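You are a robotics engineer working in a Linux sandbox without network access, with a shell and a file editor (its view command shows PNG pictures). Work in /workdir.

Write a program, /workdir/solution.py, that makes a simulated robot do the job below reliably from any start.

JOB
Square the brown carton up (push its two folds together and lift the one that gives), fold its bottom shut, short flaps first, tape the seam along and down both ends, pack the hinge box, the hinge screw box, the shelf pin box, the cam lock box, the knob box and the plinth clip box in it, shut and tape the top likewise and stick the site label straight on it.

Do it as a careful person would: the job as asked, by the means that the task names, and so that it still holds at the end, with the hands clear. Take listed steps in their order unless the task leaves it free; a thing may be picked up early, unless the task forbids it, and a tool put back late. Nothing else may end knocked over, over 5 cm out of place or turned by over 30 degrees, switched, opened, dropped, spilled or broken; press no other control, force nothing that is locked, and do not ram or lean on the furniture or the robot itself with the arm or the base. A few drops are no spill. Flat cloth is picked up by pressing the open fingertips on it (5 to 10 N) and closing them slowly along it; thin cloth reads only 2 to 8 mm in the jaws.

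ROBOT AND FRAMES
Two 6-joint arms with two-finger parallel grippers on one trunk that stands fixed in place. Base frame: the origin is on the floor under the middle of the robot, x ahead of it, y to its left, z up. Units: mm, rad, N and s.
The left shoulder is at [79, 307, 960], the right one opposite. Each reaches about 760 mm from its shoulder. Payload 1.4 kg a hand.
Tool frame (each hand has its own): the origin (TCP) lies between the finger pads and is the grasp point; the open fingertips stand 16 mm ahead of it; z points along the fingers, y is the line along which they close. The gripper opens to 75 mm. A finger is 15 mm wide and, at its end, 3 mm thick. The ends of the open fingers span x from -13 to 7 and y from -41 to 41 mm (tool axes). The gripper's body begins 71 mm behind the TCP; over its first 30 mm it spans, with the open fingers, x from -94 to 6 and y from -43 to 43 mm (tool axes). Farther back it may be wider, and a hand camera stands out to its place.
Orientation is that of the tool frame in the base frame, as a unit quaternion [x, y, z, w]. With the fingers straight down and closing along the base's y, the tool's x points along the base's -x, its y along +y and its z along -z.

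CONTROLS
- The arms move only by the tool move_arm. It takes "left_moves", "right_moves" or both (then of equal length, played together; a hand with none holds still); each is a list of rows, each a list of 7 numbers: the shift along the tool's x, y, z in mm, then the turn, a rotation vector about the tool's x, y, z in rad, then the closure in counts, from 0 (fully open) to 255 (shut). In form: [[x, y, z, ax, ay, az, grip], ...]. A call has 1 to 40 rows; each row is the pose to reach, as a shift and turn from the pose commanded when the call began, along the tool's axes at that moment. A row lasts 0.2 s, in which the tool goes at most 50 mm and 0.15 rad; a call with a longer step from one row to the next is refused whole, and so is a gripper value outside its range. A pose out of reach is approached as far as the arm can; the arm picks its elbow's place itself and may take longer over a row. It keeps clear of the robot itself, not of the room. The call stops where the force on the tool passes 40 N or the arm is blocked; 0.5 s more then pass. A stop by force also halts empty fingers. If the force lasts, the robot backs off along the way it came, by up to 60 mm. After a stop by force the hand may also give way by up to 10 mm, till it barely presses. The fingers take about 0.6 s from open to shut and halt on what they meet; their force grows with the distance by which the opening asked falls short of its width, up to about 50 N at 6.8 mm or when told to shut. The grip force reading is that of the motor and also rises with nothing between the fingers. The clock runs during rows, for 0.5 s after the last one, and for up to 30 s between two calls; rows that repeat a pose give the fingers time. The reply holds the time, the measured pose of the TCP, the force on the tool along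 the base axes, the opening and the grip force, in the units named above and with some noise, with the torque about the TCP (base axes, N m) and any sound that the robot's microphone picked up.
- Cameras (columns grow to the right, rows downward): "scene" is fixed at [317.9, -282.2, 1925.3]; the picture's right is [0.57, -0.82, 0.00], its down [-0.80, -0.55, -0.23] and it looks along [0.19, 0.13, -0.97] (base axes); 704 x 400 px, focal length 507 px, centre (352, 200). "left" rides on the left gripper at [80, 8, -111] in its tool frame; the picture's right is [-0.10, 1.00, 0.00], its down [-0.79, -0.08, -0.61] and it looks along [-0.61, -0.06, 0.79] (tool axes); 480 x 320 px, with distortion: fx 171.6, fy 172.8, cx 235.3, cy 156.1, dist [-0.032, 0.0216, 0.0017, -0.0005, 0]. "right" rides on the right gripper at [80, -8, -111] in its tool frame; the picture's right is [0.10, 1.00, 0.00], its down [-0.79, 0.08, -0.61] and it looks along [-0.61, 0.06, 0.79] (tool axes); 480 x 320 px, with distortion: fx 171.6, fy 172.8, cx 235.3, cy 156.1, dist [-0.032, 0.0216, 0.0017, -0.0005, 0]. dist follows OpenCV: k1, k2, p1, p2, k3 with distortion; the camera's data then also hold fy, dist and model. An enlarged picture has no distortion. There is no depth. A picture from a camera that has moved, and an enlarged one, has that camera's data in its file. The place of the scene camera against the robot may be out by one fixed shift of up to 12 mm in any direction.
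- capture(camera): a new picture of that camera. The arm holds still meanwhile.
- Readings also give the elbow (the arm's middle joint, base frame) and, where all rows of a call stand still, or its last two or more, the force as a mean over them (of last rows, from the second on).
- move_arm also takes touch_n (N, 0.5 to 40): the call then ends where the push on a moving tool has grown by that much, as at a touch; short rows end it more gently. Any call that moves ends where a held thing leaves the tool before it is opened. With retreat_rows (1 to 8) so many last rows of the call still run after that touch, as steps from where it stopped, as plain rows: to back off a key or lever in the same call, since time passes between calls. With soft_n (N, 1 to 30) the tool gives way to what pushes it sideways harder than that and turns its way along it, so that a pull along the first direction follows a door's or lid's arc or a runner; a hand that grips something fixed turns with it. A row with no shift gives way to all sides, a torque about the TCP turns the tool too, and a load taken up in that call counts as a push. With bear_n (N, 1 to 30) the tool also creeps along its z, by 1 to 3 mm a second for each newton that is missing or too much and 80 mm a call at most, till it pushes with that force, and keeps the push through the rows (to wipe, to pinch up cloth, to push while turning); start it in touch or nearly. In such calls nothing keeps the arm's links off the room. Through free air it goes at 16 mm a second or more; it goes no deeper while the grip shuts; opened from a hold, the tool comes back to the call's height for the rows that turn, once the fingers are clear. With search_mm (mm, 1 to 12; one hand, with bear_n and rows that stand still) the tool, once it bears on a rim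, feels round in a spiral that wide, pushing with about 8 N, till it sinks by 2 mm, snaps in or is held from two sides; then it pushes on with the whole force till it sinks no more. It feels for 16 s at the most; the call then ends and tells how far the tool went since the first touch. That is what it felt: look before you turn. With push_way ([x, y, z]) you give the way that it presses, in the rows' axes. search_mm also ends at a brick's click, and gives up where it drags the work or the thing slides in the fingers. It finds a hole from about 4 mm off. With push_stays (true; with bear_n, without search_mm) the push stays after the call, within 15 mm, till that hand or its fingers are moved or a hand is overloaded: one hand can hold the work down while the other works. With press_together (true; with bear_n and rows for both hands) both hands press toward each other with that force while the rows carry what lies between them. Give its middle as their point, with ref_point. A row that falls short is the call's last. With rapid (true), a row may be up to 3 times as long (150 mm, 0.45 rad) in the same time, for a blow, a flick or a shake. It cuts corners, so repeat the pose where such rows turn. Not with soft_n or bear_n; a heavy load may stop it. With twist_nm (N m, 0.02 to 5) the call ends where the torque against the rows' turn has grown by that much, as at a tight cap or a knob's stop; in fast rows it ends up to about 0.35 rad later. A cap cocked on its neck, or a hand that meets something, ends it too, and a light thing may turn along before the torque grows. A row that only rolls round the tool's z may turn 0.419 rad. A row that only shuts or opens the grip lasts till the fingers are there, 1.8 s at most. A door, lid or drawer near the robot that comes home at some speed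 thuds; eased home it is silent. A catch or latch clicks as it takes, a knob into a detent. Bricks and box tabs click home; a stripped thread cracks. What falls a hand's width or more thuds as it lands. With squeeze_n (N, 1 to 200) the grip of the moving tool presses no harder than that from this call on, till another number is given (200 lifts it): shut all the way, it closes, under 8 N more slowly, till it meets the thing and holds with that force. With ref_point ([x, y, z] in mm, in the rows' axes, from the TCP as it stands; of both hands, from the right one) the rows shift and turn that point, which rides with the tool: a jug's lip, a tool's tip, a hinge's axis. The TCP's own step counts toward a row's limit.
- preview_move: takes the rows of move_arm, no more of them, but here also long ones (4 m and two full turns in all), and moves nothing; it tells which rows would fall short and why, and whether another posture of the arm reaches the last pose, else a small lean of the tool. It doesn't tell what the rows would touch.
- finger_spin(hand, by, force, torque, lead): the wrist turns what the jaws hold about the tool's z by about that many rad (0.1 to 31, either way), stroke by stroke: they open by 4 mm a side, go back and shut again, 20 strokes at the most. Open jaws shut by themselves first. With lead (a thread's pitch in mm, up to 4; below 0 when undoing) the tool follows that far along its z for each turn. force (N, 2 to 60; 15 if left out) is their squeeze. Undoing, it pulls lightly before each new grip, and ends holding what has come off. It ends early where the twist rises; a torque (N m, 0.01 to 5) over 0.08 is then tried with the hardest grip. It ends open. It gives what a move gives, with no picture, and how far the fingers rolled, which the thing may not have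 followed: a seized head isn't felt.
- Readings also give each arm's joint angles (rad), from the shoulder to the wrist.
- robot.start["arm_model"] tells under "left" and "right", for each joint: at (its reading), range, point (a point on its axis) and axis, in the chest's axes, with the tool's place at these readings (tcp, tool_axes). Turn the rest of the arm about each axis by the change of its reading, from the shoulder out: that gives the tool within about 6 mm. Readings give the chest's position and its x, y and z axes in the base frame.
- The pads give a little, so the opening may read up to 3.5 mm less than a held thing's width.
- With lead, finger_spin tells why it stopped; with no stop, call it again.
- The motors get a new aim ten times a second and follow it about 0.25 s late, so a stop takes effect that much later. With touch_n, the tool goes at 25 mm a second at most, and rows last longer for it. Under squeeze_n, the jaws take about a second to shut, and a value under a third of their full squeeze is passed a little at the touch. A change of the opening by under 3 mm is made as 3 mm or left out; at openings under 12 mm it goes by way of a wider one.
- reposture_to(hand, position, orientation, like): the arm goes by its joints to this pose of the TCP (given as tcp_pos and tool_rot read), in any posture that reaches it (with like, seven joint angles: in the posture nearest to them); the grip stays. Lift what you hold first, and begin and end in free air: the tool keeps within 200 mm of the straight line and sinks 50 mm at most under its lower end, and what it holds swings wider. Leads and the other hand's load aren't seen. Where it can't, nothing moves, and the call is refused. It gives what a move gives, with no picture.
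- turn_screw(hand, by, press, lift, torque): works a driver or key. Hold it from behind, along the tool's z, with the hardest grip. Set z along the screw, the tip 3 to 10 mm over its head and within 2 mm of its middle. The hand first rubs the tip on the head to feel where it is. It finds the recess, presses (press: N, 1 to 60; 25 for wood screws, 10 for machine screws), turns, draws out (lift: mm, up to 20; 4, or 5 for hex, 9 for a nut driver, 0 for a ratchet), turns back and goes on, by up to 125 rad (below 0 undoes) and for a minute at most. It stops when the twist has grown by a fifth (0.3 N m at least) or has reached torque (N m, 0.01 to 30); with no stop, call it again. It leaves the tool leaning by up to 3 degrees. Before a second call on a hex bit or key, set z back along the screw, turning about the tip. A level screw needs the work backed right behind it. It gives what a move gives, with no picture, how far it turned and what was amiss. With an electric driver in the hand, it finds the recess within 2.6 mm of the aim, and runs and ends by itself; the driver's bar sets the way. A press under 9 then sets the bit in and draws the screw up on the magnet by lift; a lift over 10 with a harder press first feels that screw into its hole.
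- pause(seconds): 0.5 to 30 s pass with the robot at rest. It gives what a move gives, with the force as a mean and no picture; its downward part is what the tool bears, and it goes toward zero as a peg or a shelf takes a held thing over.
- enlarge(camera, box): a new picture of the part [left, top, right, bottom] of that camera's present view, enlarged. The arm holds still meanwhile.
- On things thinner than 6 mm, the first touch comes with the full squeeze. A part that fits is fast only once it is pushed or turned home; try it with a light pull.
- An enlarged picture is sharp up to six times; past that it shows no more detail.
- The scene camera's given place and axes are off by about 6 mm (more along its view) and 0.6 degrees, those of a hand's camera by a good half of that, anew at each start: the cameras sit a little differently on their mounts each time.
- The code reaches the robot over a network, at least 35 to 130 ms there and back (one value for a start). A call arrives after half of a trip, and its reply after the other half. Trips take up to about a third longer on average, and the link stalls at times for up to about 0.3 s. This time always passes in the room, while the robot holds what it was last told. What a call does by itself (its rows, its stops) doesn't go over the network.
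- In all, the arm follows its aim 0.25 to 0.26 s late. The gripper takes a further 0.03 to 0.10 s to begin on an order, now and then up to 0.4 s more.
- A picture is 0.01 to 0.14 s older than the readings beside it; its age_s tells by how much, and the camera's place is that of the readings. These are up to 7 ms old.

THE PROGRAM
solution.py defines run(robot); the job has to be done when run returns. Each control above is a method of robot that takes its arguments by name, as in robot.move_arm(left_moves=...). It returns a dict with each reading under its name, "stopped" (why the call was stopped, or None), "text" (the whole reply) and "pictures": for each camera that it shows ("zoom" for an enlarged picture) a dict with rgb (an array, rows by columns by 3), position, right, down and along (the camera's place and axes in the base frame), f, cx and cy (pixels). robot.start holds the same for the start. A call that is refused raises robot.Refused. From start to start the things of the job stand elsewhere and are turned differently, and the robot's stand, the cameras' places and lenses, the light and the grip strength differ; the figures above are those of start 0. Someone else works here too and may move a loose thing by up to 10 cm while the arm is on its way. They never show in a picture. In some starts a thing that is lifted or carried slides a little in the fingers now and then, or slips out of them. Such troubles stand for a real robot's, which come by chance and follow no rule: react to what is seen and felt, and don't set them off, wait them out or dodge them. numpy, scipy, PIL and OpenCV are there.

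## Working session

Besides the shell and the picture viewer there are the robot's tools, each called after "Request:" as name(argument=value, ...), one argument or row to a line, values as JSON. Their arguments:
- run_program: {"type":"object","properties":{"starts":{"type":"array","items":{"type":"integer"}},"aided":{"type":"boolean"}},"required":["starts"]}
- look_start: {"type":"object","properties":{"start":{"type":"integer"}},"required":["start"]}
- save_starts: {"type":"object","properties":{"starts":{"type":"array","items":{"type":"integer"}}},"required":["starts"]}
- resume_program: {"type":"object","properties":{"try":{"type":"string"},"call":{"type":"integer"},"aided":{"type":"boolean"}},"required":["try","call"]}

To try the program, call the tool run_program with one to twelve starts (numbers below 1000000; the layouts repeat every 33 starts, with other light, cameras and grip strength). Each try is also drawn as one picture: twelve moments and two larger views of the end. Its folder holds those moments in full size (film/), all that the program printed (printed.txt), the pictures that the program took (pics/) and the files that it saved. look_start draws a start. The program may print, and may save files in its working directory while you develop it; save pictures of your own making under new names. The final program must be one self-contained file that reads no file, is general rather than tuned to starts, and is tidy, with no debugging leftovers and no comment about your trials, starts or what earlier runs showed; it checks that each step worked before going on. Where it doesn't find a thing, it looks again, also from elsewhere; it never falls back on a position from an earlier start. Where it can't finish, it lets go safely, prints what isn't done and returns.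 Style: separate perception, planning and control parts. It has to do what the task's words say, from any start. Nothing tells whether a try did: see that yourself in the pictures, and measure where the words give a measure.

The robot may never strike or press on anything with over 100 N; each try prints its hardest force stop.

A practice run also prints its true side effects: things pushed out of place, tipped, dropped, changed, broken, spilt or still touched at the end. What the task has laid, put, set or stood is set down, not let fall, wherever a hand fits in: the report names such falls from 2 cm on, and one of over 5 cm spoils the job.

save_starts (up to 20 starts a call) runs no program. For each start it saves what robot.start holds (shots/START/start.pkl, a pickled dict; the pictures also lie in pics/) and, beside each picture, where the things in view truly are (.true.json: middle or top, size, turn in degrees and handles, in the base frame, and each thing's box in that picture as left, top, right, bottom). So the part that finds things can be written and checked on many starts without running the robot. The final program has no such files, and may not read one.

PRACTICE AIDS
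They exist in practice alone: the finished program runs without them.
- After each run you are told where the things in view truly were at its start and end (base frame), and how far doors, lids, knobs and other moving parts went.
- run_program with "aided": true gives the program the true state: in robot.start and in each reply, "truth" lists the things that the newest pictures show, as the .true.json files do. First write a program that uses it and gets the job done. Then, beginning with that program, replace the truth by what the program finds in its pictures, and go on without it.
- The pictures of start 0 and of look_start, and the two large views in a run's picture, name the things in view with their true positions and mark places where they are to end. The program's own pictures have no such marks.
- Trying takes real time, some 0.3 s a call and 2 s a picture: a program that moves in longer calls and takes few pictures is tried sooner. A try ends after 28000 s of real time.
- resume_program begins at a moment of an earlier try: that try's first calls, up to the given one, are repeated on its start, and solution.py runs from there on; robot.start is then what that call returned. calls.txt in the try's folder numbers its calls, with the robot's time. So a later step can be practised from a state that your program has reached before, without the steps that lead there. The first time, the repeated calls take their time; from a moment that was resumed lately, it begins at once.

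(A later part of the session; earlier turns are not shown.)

```bash
cd /workdir/dev; cat m_rig.py n_lookout.py
```

```text
# ======================================================================================
# Control: the robot's calls in terms of real poses in the base frame
# ======================================================================================

# A row of a call: the real pose aimed at, the opening, and the pose that the robot is told for it.
Row = collections.namedtuple("Row", "aim opening told")


class Hand:
    """What one hand was told and what it reads."""

    def __init__(self, side):
        self.side, self.arm = side, Arm(side)
        self.read = self.told = self.aim = self.gap = None
        self.opening, self.in_step = OPEN, False
        self.set_free()

    def set_free(self):
        self.thing, self.grasp, self.load, self.busy = None, None, Load(), False

    def take(self, thing, grasp):
        self.thing, self.grasp, self.load, self.busy = thing, grasp, thing.load(grasp.grasp().inv()), True

    def lose_aim(self, read):
        self.told, self.aim, self.in_step = read, self.arm.real(read), False

    def holds(self, thing):
        return abs(self.gap - thing.width) < 9

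    def place_of_load(self, height):
        """The place at this height straight under what the hand carries."""
        pose = self.at @ self.grasp.grasp().inv()
        return Pose.flat(*pose.p[:2], height, pose.yaw)

    @property
    def at(self):
        return self.arm.real(self.read)

    def push(self, part=TIP):
        """The force that a part of the hand exerts, judged by how far the soft arm is held off its aim."""
        return self.arm.push(self.read, self.told, part, self.load)

    def shape(self):
        """Balls that cover the hand and its load, in the tool frame."""
        return np.vstack([hand_balls(self.gap), self.load.balls])

    def balls(self):
        return arm_balls(self.arm, self.arm.joints(self.read) + self.arm.offsets, self.shape())


class Rig:
    """Turns paths of the hands into the robot's calls."""

    ROW_TIME, LONGEST_ROW = 0.2, (48.0, 0.144)

    def __init__(self, robot):
        self.robot, self.heard = robot, []
        self.hands = {side: Hand(side) for side in SIDES}
        self.left, self.right = self.hands.values()
        self.note(robot.start)
        for hand in self.hands.values():
            hand.told = hand.aim = hand.read

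    def note(self, reply):
        for side, hand in self.hands.items():
            hand.read = Pose(reply[side + "_tcp_pos"], Rotation.from_quat(reply[side + "_tool_rot"]).as_matrix())
            hand.gap = reply[side + "_finger_gap"]
        for sounds in re.findall("heard: (.*)", reply["text"]):
            self.heard += sounds.split(", ")
        return reply

    def move(self, speed=200.0, spin=0.6, settle=0, left=None, right=None, **options):
        """Go through waypoints, each a step, a pose or an opening."""
        paths = {hand: self._waypoints(hand, path)
                 for hand, path in ((self.left, left), (self.right, right)) if path is not None}
        rows = self._rows(paths, speed, spin)
        for hand in rows:
            rows[hand] += rows[hand][-1:] * settle
            allowed = min(-0.03, hand.arm.room(hand.aim) - 0.01)
            if any(hand.arm.room(pose) < max(allowed, -0.5) for pose, _ in rows[hand]):
                raise Trouble(f"the {hand.side} hand cannot reach that far")
            rows[hand] = [Row(aim, opening, hand.arm.reading(aim)) for aim, opening in rows[hand]]
        while any(rows.values()):
            rows = self._shortened(rows)
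            count = min(self._rows_in_one_call(hand, rows[hand]) for hand in rows)
            done = self._play({hand: rows[hand][:count] for hand in rows}, options)
            rows = {hand: rows[hand][done:] for hand in rows}

    @staticmethod
    def _waypoints(hand, path):
        points = [(hand.aim, hand.opening)]
        for goal in path if isinstance(path, list) else [path]:
            aim, opening = points[-1]
            if isinstance(goal, (Pose, Step)):
                step = Step(goal) if isinstance(goal, Pose) else goal
                aim, goal = hand.arm.aim(step, hand.load), step.opening
            points.append((aim, opening if goal is None else goal))
        return points

    def _rows(self, paths, speed, spin):
        """Cut the hands' paths into rows of equal time, keeping the hands in step."""
        count = max(map(len, paths.values()))
        paths = {hand: path + path[-1:] * (count - len(path)) for hand, path in paths.items()}
        times = [0.0]
        for k in range(1, count):
            gaps = np.array([path[k - 1][0].gap(path[k][0]) for path in paths.values()])
            needed = (gaps / (speed, spin)).max() / self.ROW_TIME
            times.append(times[-1] + (needed if needed > 1e-6 else 1.0))
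        rows = {hand: [] for hand in paths}
        for place in np.interp(np.linspace(0, times[-1], math.ceil(times[-1]) + 1)[1:], times, range(count)):
            k = max(1, math.ceil(place - 1e-9))
            for hand, path in paths.items():
                rows[hand].append((path[k - 1][0].toward(path[k][0], place - k + 1), path[k][1]))
        return rows

    @staticmethod
    def _shortened(rows):
        """Cut rows that are too long into parts, such as the first one after a stop."""
        pairs = {hand: list(zip([Row(hand.aim, hand.opening, hand.told), *steps], steps))
                 for hand, steps in rows.items()}
        gaps = np.array([[a.told.gap(b.told) for a, b in each] for each in pairs.values()])
        counts = 1 + (gaps / Rig.LONGEST_ROW).max(axis=(0, 2)).astype(int)
        return {hand: [Row(a.aim.toward(b.aim, share), b.opening, a.told.toward(b.told, share))
                       for (a, b), count in zip(each, counts) for share in np.linspace(0, 1, count + 1)[1:]]
                for hand, each in pairs.items()}

    @staticmethod
    def _rows_in_one_call(hand, rows):
        for count, row in enumerate(rows[:40]):
            if hand.aim.gap(row.aim)[1] > 2.0:
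                return count
        return min(40, len(rows))

    def _play(self, rows, options):
        """One call; returns the number of rows that it did."""
        moves = {}
        for hand, steps in rows.items():
            shifts = [hand.told.inv() @ row.told for row in steps]
            moves[hand.side + "_moves"] = [[*shift.p.tolist(), *rotvec(shift.R).tolist(), self._closure(row.opening)]
                                           for shift, row in zip(shifts, steps)]
        resting = {hand: hand.read for hand in self.hands.values() if hand not in rows}
        try:
            reply = self.note(self.robot.move_arm(**moves, **options))
        except self.robot.Refused as refusal:
            raise Trouble(f"a move was refused: {refusal}") from refusal
        news = " ".join(line for line in reply["text"].split("\n") if re.search("^stopped in|out of reach", line))
        last_row = re.search(r"row (\d+)", news)
        done = min(int(last_row[1]) if last_row else math.inf, *map(len, rows.values()))
        for hand, steps in rows.items():
            hand.aim, hand.opening, hand.told = steps[done - 1]
        if reply["stopped"] or news:
            named = [self.hands[side] for side in re.findall("(left|right) hand", news)] or rows
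            for hand in rows if reply["stopped"] else named:
                hand.lose_aim(hand.read)
            if reply["stopped"]:
                self._press_on(resting)
            if "left the tool" not in news or any(hand.load.weight for hand in named):
                raise Trouble(news or reply["stopped"])
        return done

    def _press_on(self, resting):
        """A stop also makes the robot aim a resting hand at where it stood; one that was pressing has to go on."""
        for hand, read in resting.items():
            aim = hand.aim
            hand.lose_aim(read)
            if hand.busy and not hand.thing:
                self.move(100, **{hand.side: aim})

    @staticmethod
    def _closure(opening):
        return round(255 * (1 - min(max(opening / OPEN, 0), 1)))

    def travel(self, hand, step, blocks, speed=220.0):
        """Go through free air to a step, round the blocks and the other arm."""
        opening = hand.opening if step.opening is None else step.opening
        shape = hand.shape() if opening == hand.opening else np.vstack([hand.shape(), hand_balls(opening)])
        obstacles = Obstacles(blocks, self.hands[other(hand.side)].balls())
        way = plan_way(hand.arm, hand.at, step.pose, shape, obstacles, 25.0)
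        if way is None:
            raise Barred(f"there is no free way for the {hand.side} hand")
        self.move(speed, **{hand.side: [Step(pose, opening) for pose in way]})
        self.get_in_step(hand)

    def stop_pushing(self, hands):
        if hands:
            with contextlib.suppress(Trouble):
                self.move(**{hand.side: hand.at for hand in hands})

    def let_go(self, hand):
        """Open the fingers if they hold something, and back off along them."""
        hand.set_free()
        opening = min(hand.gap + 20, OPEN) if hand.gap > hand.opening + 0.3 else hand.opening
        ways = [hand.at.stepped(-EZ * back).moved(EZ * up) for back, up in ((55, 15), (55, 0), (25, 0), (0, 25))]
        with contextlib.suppress(Trouble):
            way = next((way for way in ways if hand.arm.room(way) > 0.02), hand.at)
            self.move(100, **{hand.side: [opening, opening, way]})

    def get_in_step(self, hand):
        """After a stop the robot's own aim is only roughly known; a move by the joints sets it anew."""
        if not hand.in_step:
            with contextlib.suppress(self.robot.Refused):
                self.note(self.robot.reposture_to(hand=hand.side, position=hand.told.p.tolist(),
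                                                  orientation=Rotation.from_matrix(hand.told.R).as_quat().tolist()))
                hand.in_step = True


# ======================================================================================
# Control: looking
# ======================================================================================

class Lookout:
    """Takes the pictures and keeps the world up to date with them."""

    ASIDE = {"left": (75, -15, 115, 65, 0, 0), "right": (-100, -15, 115, 65, 0, 0)}
    SURVEY_POSTURES = {
        "left": ((-5, 10, 100, 10, -45, 105), (-60, 0, 145, 15, 50, 100), (-10, -10, 90, 75, 0, 15),
                 (-30, 10, 70, 80, -20, -15), (-35, -10, 100, 55, -20, -55), (-50, 10, 105, 15, 5, -100),
                 (-15, 10, 130, -15, -50, -95), (20, 0, 120, 80, -50, -105)),
        "right": ((-70, 10, 115, 55, 60, 95), (-25, -10, 145, 65, 65, 85), (-5, 10, 135, -30, 70, 100),
                  (55, -10, 130, 20, -15, 65), (15, 10, 100, 45, 0, -10), (75, -5, 145, 75, -65, -55),
                  (55, 10, 90, 70, -20, -105), (-5, -5, 125, -15, 60, -85))}
    ANY_YAW, SLIGHT_YAW = np.arange(0, 180, 15) * DEG, np.arange(-48, 49, 8) * DEG

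    def __init__(self, rig, world):
        self.rig, self.world, self.drift, self.whites = rig, world, Pose(), {}
        self.wide = {camera: View(picture, camera) for camera, picture in rig.robot.start["pictures"].items()}
        self.seats = {side: hand.read.inv() @ self.wide[side].told for side, hand in rig.hands.items()}

    def whole(self, camera):
        """The camera's whole view as it is placed now, without a new picture."""
        wide = self.wide[camera]
        wide.pose = self.rig.hands[camera].at @ self.seats[camera] if camera in SIDES else self.drift @ wide.told
        return wide

    def view(self, camera, points=None):
        """A new picture of the part of a camera's view that holds these points."""
        wide, hand = self.whole(camera), self.rig.hands.get(camera)
        box = (0, 0, *wide.size) if points is None else wide.box_round(points)
        reply = self.rig.robot.enlarge(camera=camera, box=[int(value) for value in box])
        view = View(reply["pictures"]["zoom"], camera, hand and hand.read)
        view.pose = hand.arm.camera(hand.read, view.told)[0] if hand else self.drift @ view.told
        view.white = self.whites.get(camera, view.white)
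        for each in self.rig.hands.values():
            parts = arm_parts(each.arm, each.arm.joints(each.read) + each.arm.offsets, each.at, each.gap)
            if each is hand:
                view.hide(parts[:3], 2)
            else:
                view.hide(parts, 6)
                view.hide([placed(each.at, each.load.balls)], 2)
        return view

    def region(self, centre, half, height):
        return cuboid((-half[0], -half[1], 0), (*half, height)) + centre

    def step_aside(self, hand):
        self.rig.travel(hand, Step(hand.arm.chain(vec(*self.ASIDE[hand.side]) * DEG)[1]), self.world.blocks())

    def clear_away(self, hands):
        """Take these hands aside as far as they have a free way; one may have to wait for the other."""
        waiting = list(hands)
        for hand in waiting * 2:
            if hand in waiting:
                with contextlib.suppress(Barred):
                    self.step_aside(hand)
                    waiting.remove(hand)

    def shows(self, camera, point):
        wide = self.whole(camera)
        return (wide.pose.inv() @ point)[2] > 60 and np.all(np.abs(wide.project(point) / wide.size - 0.5) < 0.5)

    def views_of(self, thing, corners, reach):
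        """New pictures round a thing's corners from each camera that has them in view and doesn't carry it."""
        points = cuboid(corners.min(0) - (reach, reach, 0), corners.max(0) + (reach, reach, 0))
        carriers = [side for side, hand in self.rig.hands.items() if hand.thing and hand.thing.name == thing.name]
        views = [self.view(camera, points) for camera in self.wide
                 if camera not in carriers and self.shows(camera, points.mean(0))]
        on_table = thing.loose and thing is not self.world.carton
        return [self.screened(view, points.mean(0)) for view in views] if on_table else views

    def screened(self, view, point):
        """The view, with those of the carton's panels marked that stand before a point."""
        for screen in self.world.carton.screens(view.pose.p, point):
            fill_hull(view.hidden, view.project(screen))
        return view

    def find(self, thing):
        """Locate a thing anew: where it was, then farther round, then with the hands looking from elsewhere.

        If it may also be in other states, the one that matches best is taken. A surprise needs a better match.
        """
        for stage, needed in enumerate(np.maximum(((0.6, 0.72), (0, 0.72), (0, 0.6), (0, 0)), thing.enough)):
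            states = [state.supposed() for state in (thing, *thing.other_states)]
            corners = np.vstack([state.corners() for state in states])
            if stage > 1:
                self.look_from_elsewhere(corners.mean(0), 110 + 90 * stage)
            reach, turns = (thing.strays, thing.turns) if stage else (25, vec(0, -6, 6) * DEG)
            views = self.views_of(thing, corners, reach + 5)
            fits = {state: fit for state in states
                    if views and (fit := state.locate(views, state.place.p, (reach, reach), state.place.yaw + turns))}
            best = max(fits, key=lambda state: fits[state].agreement + 0.03 * (state is states[0]), default=None)
            surprise = best is not states[0] or thing.place.gap(best.place)[0] > 30
            if best and fits[best].agreement > needed[int(surprise)] and fits[best].spread[:2].max() < thing.vaguest:
                vars(thing).update(vars(best), other_states=())
                return
        raise Trouble(f"the {thing.name} is not to be seen")

    def look_from_elsewhere(self, point, distance):
        """Let the idle hands watch a point; those that can't get out of the other cameras' way."""
        idle = [hand for hand in self.rig.hands.values() if not hand.busy]
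        self.clear_away([hand for hand in idle if not self.watch(hand, point, distance=distance)])

    def glimpse(self, thing):
        """Take as the rough place of a thing whose outline can't be made out that of its colour."""
        rough = thing.supposed()
        if not rough.spot(self.views_of(thing, thing.corners(), 145), thing.place.p, (140, 140), self.ANY_YAW):
            raise Trouble(f"the {thing.name} is not to be seen")
        thing.place = rough.place

    def long_flap_stands(self):
        carton = self.world.carton
        views = self.views_of(carton, np.vstack([carton.corners(), carton.top() @ (EZ * 55)]), 10)
        log('   sprung', *(carton.looks_sprung(flap, views) for flap in (Carton.NEAR, Carton.FAR)))  # dev
        return any(carton.looks_sprung(flap, views) > 0.55 for flap in (Carton.NEAR, Carton.FAR))

    def gun_in_hand(self, place):
        """The gun's place in the right hand's tool frame as that hand's camera sees it, searched from this one."""
        view = self.view("right")
        view.pose, view.hidden = self.seats["right"], np.zeros_like(view.hidden)
        return Gun.in_hand(view, place)

    def watch(self, hand, point, taken=np.zeros((0, 4)), **given):
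        """Take a hand to where its camera sees a point, clear of the room taken; False if it gets to none."""
        glance, blocks = Glance(Pose(point), side=hand.side, camera=self.seats[hand.side], **given), self.world.blocks()
        taken = np.vstack([taken, self.rig.hands[other(hand.side)].balls()]) + (0, 0, 0, 35)
        glance = glance.suited({hand.side: hand.arm}, Obstacles(blocks, taken))
        if glance.ease > 0.2:
            with contextlib.suppress(Barred):
                self.rig.travel(hand, Step(glance.outline()[0].pose), blocks)
                return True
        return False

    def give_way(self, hand, point, taken):
        """Take an idle hand out of the room that the other arm needs, if possible to where it sees a point."""
        if Obstacles(self.world.STAND[1:2], taken).gaps(hand.balls()).min() < 35 and not self.watch(hand, point, taken):
            self.step_aside(hand)

    def boxes_moved(self):
        """Look from above whether the loose boxes are still where they were, and find those that are not."""
        boxes = self.world.loose_boxes()
        view = boxes and self.view("scene", np.vstack([box.corners() + shift for box in boxes for shift in (-20, 20)]))
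        missing = {box: box.place for box in boxes if box.missing_from(self.screened(view, box.place.p))}
        for box in missing:
            self.find(box)
        return any(box.place.gap(place)[0] > 8 for box, place in missing.items())

    def searches(self):
        """For each thing, the middle and half size of the part of the table to search, and its yaws."""
        world, z = self.world, self.world.height
        searches = {box: (vec(480, 140, z), (290, 300), self.ANY_YAW) for box in world.boxes}
        searches[world.carton] = (vec(460, -280, z), (200, 220), self.SLIGHT_YAW)
        searches[world.gun] = (vec(500, -610, z), (220, 200), self.SLIGHT_YAW)
        searches[world.label] = (vec(620, 60, z), (180, 220), self.SLIGHT_YAW)
        searches[world.card] = (vec(700, -220, z), (250, 250), self.SLIGHT_YAW / 2)
        return searches

    def survey(self):
        """Look at the table from above and from both hands, calibrate, and locate everything."""
        rig, world = self.rig, self.world
        for hand in (rig.right, rig.left):
            self.step_aside(hand)
        self.whites["scene"] = table_colour([self.view("scene")], world.height)
        overviews = [self.view("scene", self.region((x, y, world.height), half, 60))
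                     for x, y, half in ((480, 140, (270, 270)), (480, -400, (280, 370)), (740, -220, (260, 400)))]
        close = {side: self.tour(hand) for side, hand in rig.hands.items()}
        self.make_out(overviews + close["left"] + close["right"])
        for hand in rig.hands.values():
            hand.aim = hand.arm.real(hand.told)
        world.surveyed = True

    def tour(self, hand):
        """Pictures of the table from a hand in a round of postures."""
        views = []
        for posture in self.SURVEY_POSTURES[hand.side]:
            self.rig.travel(hand, Step(hand.arm.chain(vec(*posture) * DEG)[1]), self.world.blocks())
            self.rig.note(self.rig.robot.pause(seconds=0.5))
            views.append(self.view(hand.side))
        self.step_aside(hand)
        self.whites[hand.side] = table_colour(views, self.world.height)
        for view in views:
            view.white = self.whites[hand.side]
        return views

    def make_out(self, views):
        """Calibrate on the plainest things, calibrate again on more of them, and make sure of the rest."""
        world, calibration = self.world, None
        arms = {side: hand.arm for side, hand in self.rig.hands.items()}
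        *bright_boxes, dark_box = sorted(world.boxes, key=lambda box: isinstance(box, DarkBox))
        for large, reaches in ([world.carton], (75, 20)), ([world.carton, world.gun, world.label], (25,)):
            seen = [thing for thing in large + bright_boxes if thing.spot(views, *self.searches()[thing])]
            for thing in large:
                if thing not in seen:
                    raise Trouble(f"the {thing.name} is nowhere to be seen")
            calibration = Calibration(arms, views, seen, calibration)
            agreeing = calibration.solve(reaches)
            self.drift, world.height = calibration.drift, calibration.height
        if min(agreeing.values()) < 5:
            raise Trouble("the cameras do not agree on what lies on the table")
        dark_box.lookalikes = [world.label.place @ cuboid(*Label.FEEDER)]
        for box in world.boxes:
            if not box.single_out(views, *self.searches()[box]):
                raise Trouble(f"the {box.name} is nowhere to be seen")
        world.card.spot(views, *self.searches()[world.card])
        world.edge = table_edge(views, world.height, world.things())
        world.leftmost = max(thing.corners()[:, 1].max() for thing in world.things())
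```

```bash
cd /workdir/dev; sed -n 1,330p p_skills.py
```

```text
# ======================================================================================
# Control: the steps of the job
# ======================================================================================

class Skill:
    """What all steps of the job have in common."""

    def __init__(self, job):
        self.job, self.rig, self.world, self.eyes, self.planner = job, job.rig, job.world, job.eyes, job.planner
        self.carton, self.gun, self.left, self.right = job.world.carton, job.world.gun, job.rig.left, job.rig.right

    def approach(self, thing, *manoeuvres, among_boxes=False):
        """Go to where the manoeuvres begin, look at the thing once more and shift them to match."""
        before, middle = thing.place, thing.corners().mean(0)
        log('plan', *map(dm, manoeuvres))  # dev
        if ease_of_all(*manoeuvres) < 0:
            raise Trouble(f"the hands have no room to work on the {thing.name}")
        self.line_up(manoeuvres, middle)
        stood = [hand.aim for hand in self.rig.hands.values()]
        self.eyes.find(thing)
        shift, angle = before.gap(thing.place)
        if shift > 12 or angle > 6 * DEG:
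            raise Trouble(f"the {thing.name} is not where it was")
        if among_boxes and self.eyes.boxes_moved():
            raise Trouble("a box is not where it was")
        if stood != [hand.aim for hand in self.rig.hands.values()]:
            self.line_up(manoeuvres, middle)
        return [each.varied(frame=thing.place @ before.inv() @ each.frame) for each in manoeuvres]

    def line_up(self, manoeuvres, point):
        """Take the hands to where the manoeuvres begin; an idle hand gives way and watches a point."""
        first, second = (self.rig.hands[side] for side in (manoeuvres[0].side, other(manoeuvres[0].side)))
        if not second.busy:
            self.eyes.give_way(second, point, manoeuvres[0].balls(first.arm))
        for manoeuvre in manoeuvres:
            self.rig.travel(self.rig.hands[manoeuvre.side], manoeuvre.outline()[0], self.world.blocks())

    def together(self, plans, speed, steps_of):
        self.rig.move(speed, settle=2, **{plan.side: steps_of(plan) for plan in plans})

    def slide(self, thing, *plans):
        """Press fingertips on a thing and draw it over the table."""
        plans = self.approach(thing, *plans)
        self.together(plans, 60, lambda plan: [plan.at(0, 0), plan.at(0, 0, 6)])
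        self.together(plans, 60, lambda plan: [plan.at(0, 0, 6, 1.7), plan.at(1, 0, 6, 2.3)])
        thing.place = plans[0].goal @ plans[0].frame.inv() @ thing.place
        self.together(plans, 60, lambda plan: [plan.at(1, 0, 6), plan.at(1, 0), plan.at(1, 50)])

    def look_at_carton(self, spread_doubt=1.0, flap_doubt=3.0, **expected):
        """Locate the carton, whose spread and flaps may differ by so many degrees from what is expected."""
        vars(self.carton).update(expected, doubt=np.append(spread_doubt, np.broadcast_to(flap_doubt, 4)) * DEG)
        self.eyes.find(self.carton)
        self.carton.doubt = np.minimum(self.carton.doubt, 3 * DEG)
        carton_truth()  # dev

    def pinch(self, hand, step, squeeze, way_back):
        """Shut the fingers on a flap."""
        self.rig.move(20, settle=4, squeeze_n=squeeze, **{hand.side: step})
        if not 1.5 < hand.gap < 7:
            self.rig.move(100, **{hand.side: [40.0, 40.0, *way_back]})
            raise Trouble("the fingers missed the flap")

    def pick(self, thing, grasp, up):
        """Take hold of a thing and lift it; returns the grasp as it was made."""
        return self.lift(thing, self.seize(thing, grasp), up)

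    def seize(self, thing, grasp):
        grasp, = self.approach(thing, grasp)
        hand = self.rig.hands[grasp.side]
        self.rig.move(100, settle=1, **{hand.side: grasp.at(0, grasp.opening)})
        self.rig.move(15, settle=4, squeeze_n=grasp.squeeze, **{hand.side: grasp.at(0, SHUT)})
        if not hand.holds(thing):
            self.rig.move(**{hand.side: [grasp.opening] * 3 + grasp.outline()[:1]})
            raise Trouble(f"the fingers did not close on the {thing.name} as they should")
        thing.taken_from, thing.loose = thing.home, False
        hand.take(thing, grasp)
        return grasp

    def lift(self, thing, grasp, up):
        hand = self.rig.hands[grasp.side]
        self.rig.move(70, **{hand.side: grasp.at(up, SHUT)})
        st('lifted', [hand.side])  # dev
        if not hand.holds(thing):
            raise Trouble(f"the {thing.name} slipped out of the fingers")
        return grasp

    def put(self, thing, grasp):
        """From above the grasp's frame: set the thing down there, rise and see that it lies there."""
        hand = self.rig.hands[grasp.side]
        self.rig.move(70, settle=2, **{hand.side: grasp.at(-1, SHUT)})
        hand.set_free()
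        thing.loose, thing.place = True, grasp.frame
        self.rig.move(**{hand.side: [grasp.at(0, SHUT), *[grasp.opening] * 3, grasp.outline()[0]]})
        self.eyes.find(thing)

    def bring(self, thing, grasp):
        self.rig.travel(self.rig.hands[grasp.side], grasp.at(grasp.rise, SHUT), self.world.blocks())
        self.put(thing, grasp)

    def recover(self, hands):
        """After a trouble: stop pushing, back off, and put what is still held back where it was taken."""
        for hand in hands:
            if hand.thing and not hand.holds(hand.thing):
                hand.thing.fell(hand.place_of_load(self.world.height))
                hand.set_free()
        self.rig.stop_pushing(hands)
        empty = [hand for hand in hands if not hand.thing]
        for hand in empty:
            self.rig.let_go(hand)
        for hand in hands:
            if hand.thing:
                self.put_back(hand, empty)

    def put_back(self, hand, idle_hands):
        """Put what a hand holds where it was taken, or else lower it till it rests on something."""
        for _ in range(2):
            with contextlib.suppress(Trouble):
                self.bring(hand.thing, hand.grasp)
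            if not hand.thing:
                return
            self.eyes.clear_away(idle_hands)
        with contextlib.suppress(Trouble):
            drop = hand.at.p[2] - self.world.height - 25
            self.rig.move(25, touch_n=12, **{hand.side: hand.at.moved(-EZ * drop)})
        hand.thing.fell(hand.place_of_load(self.world.height))
        self.rig.let_go(hand)


class Squarer(Skill):
    """Opens the flat carton into a square tube."""

    def __init__(self, job):
        super().__init__(job)
        self.height, self.push, self.good_enough = 8.5, 18.0, Planner.GOOD

    def square(self):
        while self.carton.spread < Carton.STILL_FLAT and self.make_room():
            pass
        anchor, fork, _ = self.planner.squaring()
        fork, anchor = self.approach(self.carton, fork, anchor, among_boxes=True)
        self.rig.move(80, left=anchor.landing(), right=fork.entry())
        if self.carton.spread < Carton.STILL_FLAT:
            self.pop(anchor, fork)
        self.overbend(anchor, fork)
        self.look_at_carton(15)
        if self.carton.spread < 82 * DEG:
            raise Trouble("the carton springs back")

    def look_again(self):
        """After a trouble the carton may stand open by any angle."""
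        self.carton.doubt = vec(10, 1, 1, 1, 1) * DEG
        self.carton.other_states = [self.carton.opened(spread * DEG, 0) for spread in (2, 20, 40, 65, 90)]
        self.eyes.find(self.carton)
        self.carton.doubt = np.minimum(self.carton.doubt, 2 * DEG)

    def make_room(self):
        """Move the gun and the flat carton if the hands need it; True if the carton should be judged again."""
        gun_place, carton_place = self.planner.making_room(self.good_enough)
        if gun_place:
            self.job.taper.lay_gun(gun_place)
        if carton_place:
            self.slide(self.carton, *self.planner.sliding(carton_place))
            self.look_at_carton(1, 0.5)
        self.good_enough /= 3
        return carton_place and self.good_enough > 0.04

    def bend(self, anchor, fork, spreads, **state):
        pushes = [max(0.0, fork.force(spread)[0] - 1.5) for spread in spreads]
        self.rig.move(80, settle=2, left=[anchor.at(0, 0, push, 8, **state) for push in pushes],
                      right=[fork.on(spread, shifted=state.get("shifted", 0), down=1) for spread in spreads])

    def pop(self, anchor, fork):
        """Push the two folds together and lift the right one; what is felt sets the next attempt."""
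        _, y, z = self.meet_fold(fork)
        self.rig.move(60, left=anchor.at(0, 0, 7, 9), right=fork.at(y, z, 9))
        flat = self.span()
        log('   flat', flat, fork.frame.inv() @ self.right.at @ Fork.PAD_END, fork.frame.inv() @ self.left.at @ TIP_CORNER)  # dev
        if flat > 385:
            self.rig.move(60, settle=5, left=[anchor.at(0, 0, push - 1, 10) for push in (9, self.push)],
                          right=[fork.at(y, z + 24, push, 0.5 - push / 18) for push in (9, self.push)])
        if self.span() < 380:
            self.height -= 1.5
            raise Trouble("a finger slipped over the fold")
        self.bend(anchor, fork, (20, 28, 36, 45))
        log('   span', flat - self.span())  # dev
        if not 7 < flat - self.span() < 32:
            self.height, self.push = self.height + 0.9, min(self.push + 4, 26)
            raise Trouble("the carton did not open")
        vars(self.carton).update(vars(self.carton.opened(40 * DEG, 0)))

    def span(self):
        return np.linalg.norm(self.right.at @ Fork.PAD_END - self.left.at @ TIP_CORNER)

    def meet_fold(self, fork):
        """Feel for the table, then bring the fingertip against the end of the fold; returns where it is."""
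        def tip_after(*points):
            self.rig.move(40, settle=2, right=[fork.at(*point) for point in points])
            return fork.frame.inv() @ self.right.at @ Fork.PAD_END

        wanted = tip_after((-306, 8), (-306, -3, 0, -3))[2] + self.height
        aimed = 2 * wanted - tip_after((-306, wanted), (-297, wanted))[2]
        return tip_after((-280, aimed))

    def overbend(self, anchor, fork):
        """Bend the walls well past square, since they spring back."""
        spread = max(75.0, self.carton.spread / DEG)
        self.bend(anchor, fork, np.linspace(self.carton.spread / DEG, spread, 5))
        fork = fork.seated(self.right.at, spread)
        vars(self.carton).update(vars(self.carton.opened(88 * DEG, fork.shift)))
        self.rig.move(40, 0.2, left=anchor.shifting(),
                      right=[fork.on(spread, 0.8, share, down=1) for share in (0, 0, 0.8, 1, 1)])
        self.bend(anchor, fork, (90, 100, 108), shifted=1, clear=1)
        fork = fork.seated(self.right.at, 108)
        self.rig.move(150, left=[anchor.at(0, 0, 0, 5, 1, 1), *anchor.leaving()], right=fork.on(108, 0.4, 1, down=6))
        self.rig.move(80, settle=30, right=[fork.on(each, 0.4, 1, down=5) for each in (115, 123, 131, 139)])
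        easing = (135, 0), (120, 0), (105, 2), (90, 8), (85, 50)
        self.rig.move(80, right=[fork.on(each, 0, 1, off) for each, off in easing])


class Turner(Skill):
    """Stands the carton up and lays it down."""

    def stand_up(self):
        if not self.carton.lying:
            return
        plan, = self.approach(self.carton, self.planner.standing_up(self.carton), among_boxes=True)
        self.carton.other_states = [self.carton.supposed(lying=False, place=plan.frame.stepped(plan.landing))]
        self.rig.move(100, right=plan.entry() + plan.hooking())
        self.pinch(self.right, plan.pinch(), 25, plan.hooking()[::-1] + plan.entry()[::-1])
        self.expect(self.carton.supposed(lying=False, place=plan.goal.stepped(plan.landing)))
        self.rig.move(120, settle=3, right=plan.carrying())
        self.rig.move(35, settle=2, right=plan.tipping())
        self.rig.move(80, right=plan.leaving())
        self.look_at_carton(8, 10)
        if self.carton.lying:
            raise Trouble("the carton did not stand up")

    def lay_down(self):
        if self.carton.lying:
            return
        plans = self.approach(self.carton, *self.planner.laying_down(), among_boxes=True)
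        self.together(plans, 40, lambda plan: [plan.at(0, 0, off=12), plan.at(0, 0, off=-2), plan.at(0, 0, push=6)])
        self.expect(self.carton.laid_down(plans[0].goal))
        self.together(plans, 100, lambda plan: plan.lifting(6))
        st('hang'); peek()  # dev
        self.together(plans, 80, lambda plan: plan.lowering(6))
        self.together(plans, 80, lambda plan: [plan.at(1, 90), plan.at(1, 90, off=40)])
        self.look_at_carton(2, 5)
        if not self.carton.lying:
            raise Trouble("the carton did not lie down")

    def expect(self, state):
        """The carton should get into this state, but it may stay as it is."""
        vars(self.carton).update(vars(state), other_states=(self.carton.supposed(),))

    def straighten(self):
        """Draw the standing carton back to its work place if it has strayed from there."""
        drag = self.planner.dragging()
        if drag and drag.ease > 0.2:
            drag, = self.approach(self.carton, drag)
            hand, goal = self.rig.hands[drag.side], drag.at(1, 0, SHUT).pose
            self.rig.move(100, **{hand.side: drag.at(0, 0, 45)})
            self.pinch(hand, drag.at(0, 0, SHUT), 35, drag.outline()[:1])
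            self.rig.move(40, 0.2, settle=2, **{hand.side: goal})
            self.rig.move(40, 0.2, settle=2, **{hand.side: goal @ hand.at.inv() @ goal})
            self.carton.place = drag.goal @ drag.frame.inv() @ self.carton.place
            self.rig.move(120, **{hand.side: [goal, 45.0, 45.0, drag.outline()[-1]]})
            self.look_at_carton(3, 5)


class Folder(Skill):
    """Folds the flaps of the end that faces up, the short ones first."""

    def look_again(self):
        """After a trouble, long flaps that nothing holds have sprung up, and any flap may be partly bent."""
        if self.carton.taped:
            return self.look_at_carton()
        doubt = vec(6, 20, 20, 15, 15) * DEG
        sprung = np.minimum(self.carton.flaps, vec(90, 90, 51, 51) * DEG)
        vars(self.carton).update(doubt=doubt, other_states=(self.carton.supposed(flaps=sprung, doubt=doubt),))
        self.eyes.find(self.carton)
        self.carton.doubt = np.minimum(doubt, 3 * DEG)

    def plan(self, kind, flap, **given):
        return self.planner.suit(kind(self.carton.crease(flap), **given), self.carton)

    def bend_short_flaps(self):
        right, left = self.approach(self.carton, self.plan(RightFlap, Carton.RIGHT), self.plan(LeftFlap, Carton.LEFT))
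        straddle = self.plan(Straddle, Carton.RIGHT, inward=1)
        log('plan', dm(straddle))  # dev
        self.rig.move(100, left=left.backing(), right=right.entry())
        self.pinch(self.right, right.on(0, 0, SHUT), 25, right.entry()[:1])
        self.rig.move(60, 0.4, right=right.bending())
        self.rig.move(60, settle=3, right=right.pushing())
        st('right flap'); peek()  # dev
        self.rig.move(80, right=[*right.leaving(), *straddle.entry(), straddle.bracing()])
        st('braced'); peek()  # dev
        self.rig.move(100, left=left.rising())
        rows = left.folding()
        self.rig.move(60, settle=3, left=[left.at(*row) for row in rows],
                      right=[straddle.bracing(row[2]) for row in rows])
        st('left flap'); peek()  # dev
        self.rig.move(100, left=left.leaving(), right=straddle.bracing())
        if not self.carton.other_end_shut:
            self.rig.move(30, settle=5, right=[straddle.at(*row) for row in Straddle.SQUEEZING[3:]])
            st('squeezed', ['right']); peek()  # dev
        self.rig.move(100, right=[straddle.at(*row) for row in Straddle.LEAVING])
        self.carton.flaps = vec(64, 64 if self.carton.other_end_shut else 82, 0, 0) * DEG
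        self.look_at_carton(4, (10, 10, 3, 3))

    def tuck_left_flap(self):
        """Overbend the left flap so that it stays down by itself."""
        straddle, = self.approach(self.carton, self.plan(Straddle, Carton.LEFT, inward=-1))
        self.rig.move(80, right=[straddle.at(*row) for row in Straddle.SQUEEZING[:3]])
        st('straddle', ['right']); peek()  # dev
        self.rig.move(30, settle=5, right=[straddle.at(*row) for row in Straddle.SQUEEZING[3:]])
        st('squeezed', ['right']); peek()  # dev
        self.rig.move(100, right=[straddle.at(*row) for row in Straddle.LEAVING])
        self.carton.flaps[Carton.LEFT] = 82 * DEG
        self.look_at_carton(4, (10, 3, 3, 3))

    def long_flap(self, kind, which):
        return self.plan(kind, which, start=self.carton.flaps[which] / DEG)

    def crease_far_flap(self):
        """Where the right flap can't be overbent, the right hand keeps it down till the far flap reaches over it."""
        flap = self.long_flap(FarFlap, Carton.FAR)
        if self.carton.other_end_shut:
```

```bash
cd /workdir/dev; sed -n 330,630p p_skills.py
```

```text
        if self.carton.other_end_shut:
            hold, flap = self.approach(self.carton, self.plan(HoldDown, Carton.RIGHT), flap)
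            self.take_flap(flap)
            self.rig.move(60, settle=1, right=[hold.at(35), hold.at(0, 4)])
            self.rig.move(80, left=flap.bending(flap.start, 45))
            st('far 45'); peek()  # dev
            self.rig.move(100, right=[hold.at(0), hold.at(100)])
            self.finish_crease(flap, 45)
        else:
            self.eyes.watch(self.right, self.carton.top().p)
            flap, = self.approach(self.carton, flap)
            self.take_flap(flap)
            self.finish_crease(flap, flap.start)

    def take_flap(self, flap):
        self.rig.move(100, left=flap.at(flap.start, 40))
        self.pinch(self.left, flap.at(flap.start), 35, flap.outline()[:1])
        self.rig.move(80, left=flap.at(flap.start, down=10))

    def finish_crease(self, flap, angle):
        self.rig.move(80, settle=3, left=flap.bending(angle, 80))
        st('80', ['left']); peek()  # dev
        self.rig.move(80, left=[flap.at(each, down=down) for each, down in ((70, 8), (60, 5), (50, 2), (40, 0))])
        self.rig.move(100, left=[20.0, 20.0, flap.outline()[-1]])
        self.carton.flaps[[Carton.RIGHT, Carton.FAR]] = 84 * DEG, 40 * DEG
        self.look_at_carton(3, (3, 3, 10, 10))

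    def shut(self):
        """Bring both long flaps down; the left hand stays pressing them."""
        if self.carton.flaps[2:].min() > 72 * DEG:
            press, = self.approach(self.carton, Press(self.carton.top()))
            self.rig.move(100, settle=1, left=press.outline())
        else:
            clasp, press = self.clasp(), Press(self.carton.top())
            self.rig.travel(self.left, press.at(40), self.world.blocks())
            self.rig.move(100, settle=1, left=press.outline()[1:], right=[clasp.at(0, force, 45) for force in (19, 0)])
            self.rig.move(right=clasp.at(60, 0, 45))
        self.left.busy, self.right.busy = True, False
        st('pressed', ['left']); log('   press', press.frame.inv() @ self.left.at @ TIP_CORNER); peek()  # dev
        if (press.frame.inv() @ self.left.at @ TIP_CORNER)[2] > 10:
            raise Trouble("the long flaps do not lie flat")

    def clasp(self):
        """The right hand takes both long flaps down and holds them flat; the left one helps if they stand high."""
        clasp = self.planner.suit(Clasp(self.carton.top()), self.carton)
        if self.carton.flaps[2:].min() > 46 * DEG:
            clasp, = self.approach(self.carton, clasp)
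            self.rig.move(60, right=[clasp.at(*row) for row in ((48, 0), (30, 6), (17, 12))])
        else:
            clasp = self.hand_over(*self.approach(self.carton, clasp, self.long_flap(NearFlap, Carton.NEAR)))
        self.rig.move(60, settle=1, right=clasp.at(0, 19, 45))
        st('flat')  # dev
        self.right.busy = True
        self.look_at_carton(3, 2, flaps=np.full(4, math.pi / 2))
        if self.eyes.long_flap_stands():
            raise Trouble("a long flap got away")
        return clasp

    def hand_over(self, clasp, flap):
        """The left hand folds the near flap and lets go when the right hand bears on both long flaps."""
        self.take_flap(flap)
        self.rig.move(80, left=flap.bending(flap.start, flap.end))
        self.left.busy, self.carton.flaps[Carton.NEAR] = True, flap.end * DEG
        self.look_at_carton(3, 2)
        clasp, self.left.busy = clasp.varied(frame=self.carton.top(), slant=0.3), False
        self.rig.travel(self.right, clasp.at(100), self.world.blocks())
        self.rig.move(60, settle=2, right=[clasp.at(*row) for row in ((48, 0), (32, 6), (17, 8))])
        st('clasp'); peek()  # dev
        self.rig.move(100, left=[flap.at(flap.end), 20.0, flap.outline()[-1]], right=clasp.at(17, 14))
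        return clasp


class Taper(Skill):
    """Handles the tape gun."""

    seen_in_hand = None

    def lay_gun(self, goal):
        carry = self.pick(self.gun, self.planner.carrying_gun(goal), 18).laying()
        self.rig.move(80, right=carry.at(18, SHUT))
        self.put(self.gun, carry)

    def park_gun(self):
        for _ in range(3):
            if place := self.planner.gun_parking():
                self.lay_gun(place)
            if not place or self.planner.holding_gun(self.gun.place).ease > 0.3:
                break
        self.gun.fallen = False

    def retrieve_gun(self):
        if self.gun.fallen:
            self.eyes.find(self.gun)
            self.park_gun()

    def return_gun(self):
        self.retrieve_gun()
        self.lay_gun(self.planner.gun_return())
        shift, angle = self.gun.place.gap(self.gun.home)
        if shift > 43 or angle > 26 * DEG:
            raise Trouble("the tape gun does not lie as it was found")

    def tape(self):
        hold = self.job.persist(self.take_gun, functools.partial(self.eyes.find, self.gun))
        stroke, steady = self.start_strip(hold)
        stroke = self.lead(stroke, Stroke.FIRST_CORNER, Stroke.FIRST_HALF[0])
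        stroke, first_laid = self.roll(stroke, Stroke.FIRST_HALF, -EZ * Stroke.TOP_PUSH)
        self.carton.taped |= self.rig.heard.count("rip") >= 3
        if not self.carton.taped:
            raise Trouble("the tape did not stick to the flaps")
        self.rig.move(120, settle=1, left=steady.entry())
        stroke, second_laid = self.roll(stroke, Stroke.SECOND_HALF, -EZ * Stroke.TOP_PUSH)
        stroke = self.lead(stroke, Stroke.LAST_CORNER, Stroke.SINKING[0])
        stroke, end_laid = self.roll(stroke, Stroke.SINKING, -EY * Stroke.WALL_PUSH)
        self.rig.move(60, right=[stroke.at(*row) for row in Stroke.CUTTING])
        self.carton.sealed = first_laid and second_laid and end_laid
        self.rig.move(100, right=[stroke.at(*row) for row in Stroke.LEAVING])
        self.rig.move(120, left=[steady.at(0), steady.at(60)])
        self.left.busy = False
        self.bring(self.gun, hold)
        if not self.carton.sealed:
            raise Trouble("the strip of tape has a gap")

    def take_gun(self):
        self.retrieve_gun()
        if self.planner.holding_gun(self.gun.place).ease < 0.3:
            self.park_gun()
        hold = self.seize(self.gun, self.planner.holding_gun(self.gun.place))
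        self.seen_in_hand = self.eyes.gun_in_hand(hold.grasp().inv())
        self.lift(self.gun, hold, hold.rise)
        self.line_up([self.planner.taping(hold.grasp())], self.carton.top().p)
        return hold

    def present_grasp(self, grasp):
        """The grasp, changed by as much as the gun has slid in the fingers since it was last seen."""
        before, self.seen_in_hand = self.seen_in_hand, self.eyes.gun_in_hand(self.seen_in_hand)
        return grasp @ before @ self.seen_in_hand.inv()

    def start_strip(self, hold):
        """Tape the right wall; returns the stroke and the way to steady the carton for its second half."""
        self.approach(self.carton, self.planner.taping(hold.grasp()))
        stroke = self.planner.taping(self.present_grasp(hold.grasp()))
        steady = self.planner.steadying(stroke, self.carton)
        log('plan', dm(stroke), dm(steady))  # dev
        if min(stroke.ease, steady.ease + 0.5) < 0:
            raise Trouble("the hands have no room to run the tape")
        self.rig.move(60, right=[stroke.outline()[0], stroke.at(*Stroke.RISING[0])])
        stroke, laid = self.roll(stroke, Stroke.RISING, EY * Stroke.WALL_PUSH)
        if not laid:
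            raise Trouble("the tape did not stick")
        return stroke, steady

    def lead(self, stroke, rows, landing):
        """Take the roller round a corner; returns the stroke suited to where the gun and the carton then are."""
        self.rig.move(60, settle=1, right=[self.right.at, *(stroke.at(*row) for row in rows)])
        stroke = stroke.varied(grasp=self.present_grasp(stroke.grasp))
        _, yielded, higher = self.carton.top().inv() @ stroke.frame.p
        if abs(yielded) > 8:
            self.look_at_carton()
            stroke = stroke.varied(frame=self.carton.top().moved(EZ * higher))
        self.rig.move(60, right=[stroke.at(*rows[-1]), stroke.at(*landing)])
        return stroke

    def roll(self, stroke, rows, force):
        """Roll along a face, trimming the aim of the soft arm.

        Returns the stroke shifted to where the face was felt, and whether tape was heard to run out unbroken.
        """
        way, trim = force / np.linalg.norm(force), np.zeros(3)
        self.rig.heard.clear()
        for row in rows:
            self.rig.move(60, right=stroke.at(*row, force, trim))
            error = stroke.roller(self.right.at) - (0, *row[:2])
            log('   roller', row, 'arms', round(Obstacles(World.STAND[:1], self.left.balls()).gaps(self.right.balls()[:-14]).min()), round(Obstacles(World.STAND[:1], self.left.balls()).gaps(self.right.balls()[-14:]).min()), I(error), 'trim', I(trim), 'push', stroke.frame.R.T @ self.right.push(stroke.grasp.inv() @ Gun.ROLLER))  # dev
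            if np.abs(error).max() > 24:
                raise Trouble("the gun's roller has lost its way")
            stroke = stroke.varied(frame=stroke.frame.stepped(way * np.clip(error @ way, -8, 4)))
            trim = trim - 0.5 * (error - way * (error @ way))
        return stroke, "rip" in self.rig.heard and "snap" not in self.rig.heard


class Packer(Skill):
    """Puts the boxes into the carton."""

    box = tried = tried_at = None

    def pack(self):
        for _ in range(4 * len(self.world.boxes)):
            if not self.world.loose_boxes():
                return
            self.job.persist(self.pack_next, self.look_again, 7)
        raise Trouble("a box cannot be brought within the right hand's reach")

    def look_again(self):
        """The box that was being handled may have fallen into the carton, onto its end or against another."""
        box = self.box
        if box.loose and self.carton.surrounds(box.place.p):
            box.loose = False
            self.carton.contents += (box,)
        elif box.loose:
            self.job.persist(functools.partial(self.eyes.find, box), self.topple)
            box.failures = () if self.has_moved() else (*box.failures, self.tried)
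        self.eyes.boxes_moved()

    def has_moved(self):
        return self.box.place.gap(self.tried_at)[0] > 20

    def topple(self):
        self.eyes.glimpse(self.box)
        sweep = self.planner.sweeping(self.box)
        log('plan', dm(sweep), sweep.side, sweep.course, I(self.box.place.p))  # dev
        if sweep.ease > 0:
            self.line_up([sweep], self.box.place.p)
            self.rig.move(60, **{sweep.side: sweep.outline()[1:]})
            self.box.place = self.box.place.moved(50 * vec(cos(sweep.course), sin(sweep.course), 0))

    def pack_next(self):
        """Stow the next box, or bring it to a place from which it can be stowed."""
        if not self.world.loose_boxes():
            return
        grasp, *laying = self.planner.next_box()
        self.box, self.tried, self.tried_at = grasp.box, type(grasp), grasp.box.place
        if isinstance(grasp, Nudge):
            self.nudge(grasp)
        elif laying:
            hand, idle = self.rig.hands[grasp.side], self.rig.hands[other(grasp.side)]
            self.eyes.give_way(idle, laying[0].frame.p, np.vstack([each.balls(hand.arm) for each in (grasp, *laying)]))
            self.pick(grasp.box, grasp, grasp.rise)
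            self.bring(grasp.box, *laying)
        else:
            self.stow(self.pick(grasp.box, grasp, grasp.rise))

    def nudge(self, plan):
        self.slide(self.box, plan)
        self.eyes.find(self.box)
        if not self.has_moved():
            raise Trouble(f"the {self.box.name} did not slide")
        self.box.failures = ()

    def stow(self, grasp):
        box, opening = grasp.box, grasp.box.width + 6
        stow, = self.job.persist(lambda: self.approach(self.carton, self.planner.stowing(grasp)))
        self.rig.move(120, right=stow.at(45, SHUT))
        self.rig.move(50, settle=1, right=stow.at(-3, SHUT))
        st('down', ['right']); log('   off', stow.frame.R.T @ (self.right.at.p - stow.at(0, SHUT).pose.p))  # dev
        if not self.right.holds(box) or self.right.at.gap(stow.at(0, SHUT).pose)[0] > 16:
            self.rig.move(120, right=[stow.at(45, SHUT), stow.above(SHUT)])
            raise Trouble(f"the {box.name} did not get down to its place in the carton")
        self.right.set_free()
        box.place = stow.frame @ stow.slot
        self.carton.contents += (box,)
        self.rig.move(120, right=[stow.at(0, SHUT), *[opening] * 3, stow.at(45, opening), stow.above(opening)])
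        view = self.eyes.view("right"); cv2.imwrite(f'peek_{self.rig.robot.n:04d}.jpg', overlay(view, self.carton.contents)); t = self.rig.robot.truth.get(box.name)  # dev
        log('   missing', box.missing_from(view), 'slot', I(box.place.p), round(box.place.yaw / DEG), t and (t['centre'], t['yaw'], t.get('tilt')))  # dev


class Labeller(Skill):
    """Sticks the label on the shut carton."""

    def stick(self):
        label = self.world.label
        if not label.loose:
            return
        grasp, laying = self.planner.labelling()
        hand = self.rig.hands[grasp.side]
        self.pick(label, grasp, grasp.rise)
        laying = self.lined_up(*self.approach(self.carton, laying))
        self.rig.move(40, settle=1, **{hand.side: [laying.outline()[0], *laying.lowering()]})
        hand.set_free()
        st('laid', [hand.side]); peek(laying.frame.p + (0, 0, 75), 100)  # dev
        self.rig.move(40, **{hand.side: [12.0] * 3 + laying.leaving()})

    def lined_up(self, laying):
        """See that the label hangs in the fingers; returns the manoeuvre suited to any slip that is clearly seen."""
        self.rig.hands[laying.side].load = Load()
        expected = laying.frame.stepped(laying.hover())
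        hanging = HangingLabel(expected, laying.pitch)
        try:
            self.eyes.find(hanging)
        except Trouble:
            self.eyes.find(hanging.supposed(enough=0.35))
        slid = expected.inv() @ hanging.place
        slip = vec(*slid.p, slid.yaw)
        slid = Pose.flat(*slip * (np.abs(slip) > (25, 8, 1, 3 * DEG)))
        self.world.label.place = laying.frame
        return laying.varied(frame=expected @ (expected @ slid).inv() @ laying.frame)

    def smooth(self):
        label = self.world.label
        self.eyes.find(label)
        dab, = self.approach(self.carton, self.planner.dabbing())
        self.rig.move(90, right=[*dab.dabs(), dab.outline()[0]])
        self.eyes.watch(self.right, dab.frame.p)
        self.eyes.find(self.carton)
        self.eyes.find(label)
        corners = self.carton.top().inv() @ label.corners()
        askew = abs(wrap(label.place.yaw - self.carton.place.yaw - math.pi / 2, math.pi))
        log('   label', I(corners.mean(0)), askew / DEG, {k: v for k, v in self.rig.robot.truth.get('site label', {}).items() if k != 'box'})  # dev
        if askew > 5 * DEG or np.any(np.abs(corners[:, :2]) > (Carton.HALF_WIDTH + 2, Carton.HALF_LENGTH)):
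            print(f"Not done well: the label is {askew / DEG:.0f} degrees askew or reaches over an edge.")
```

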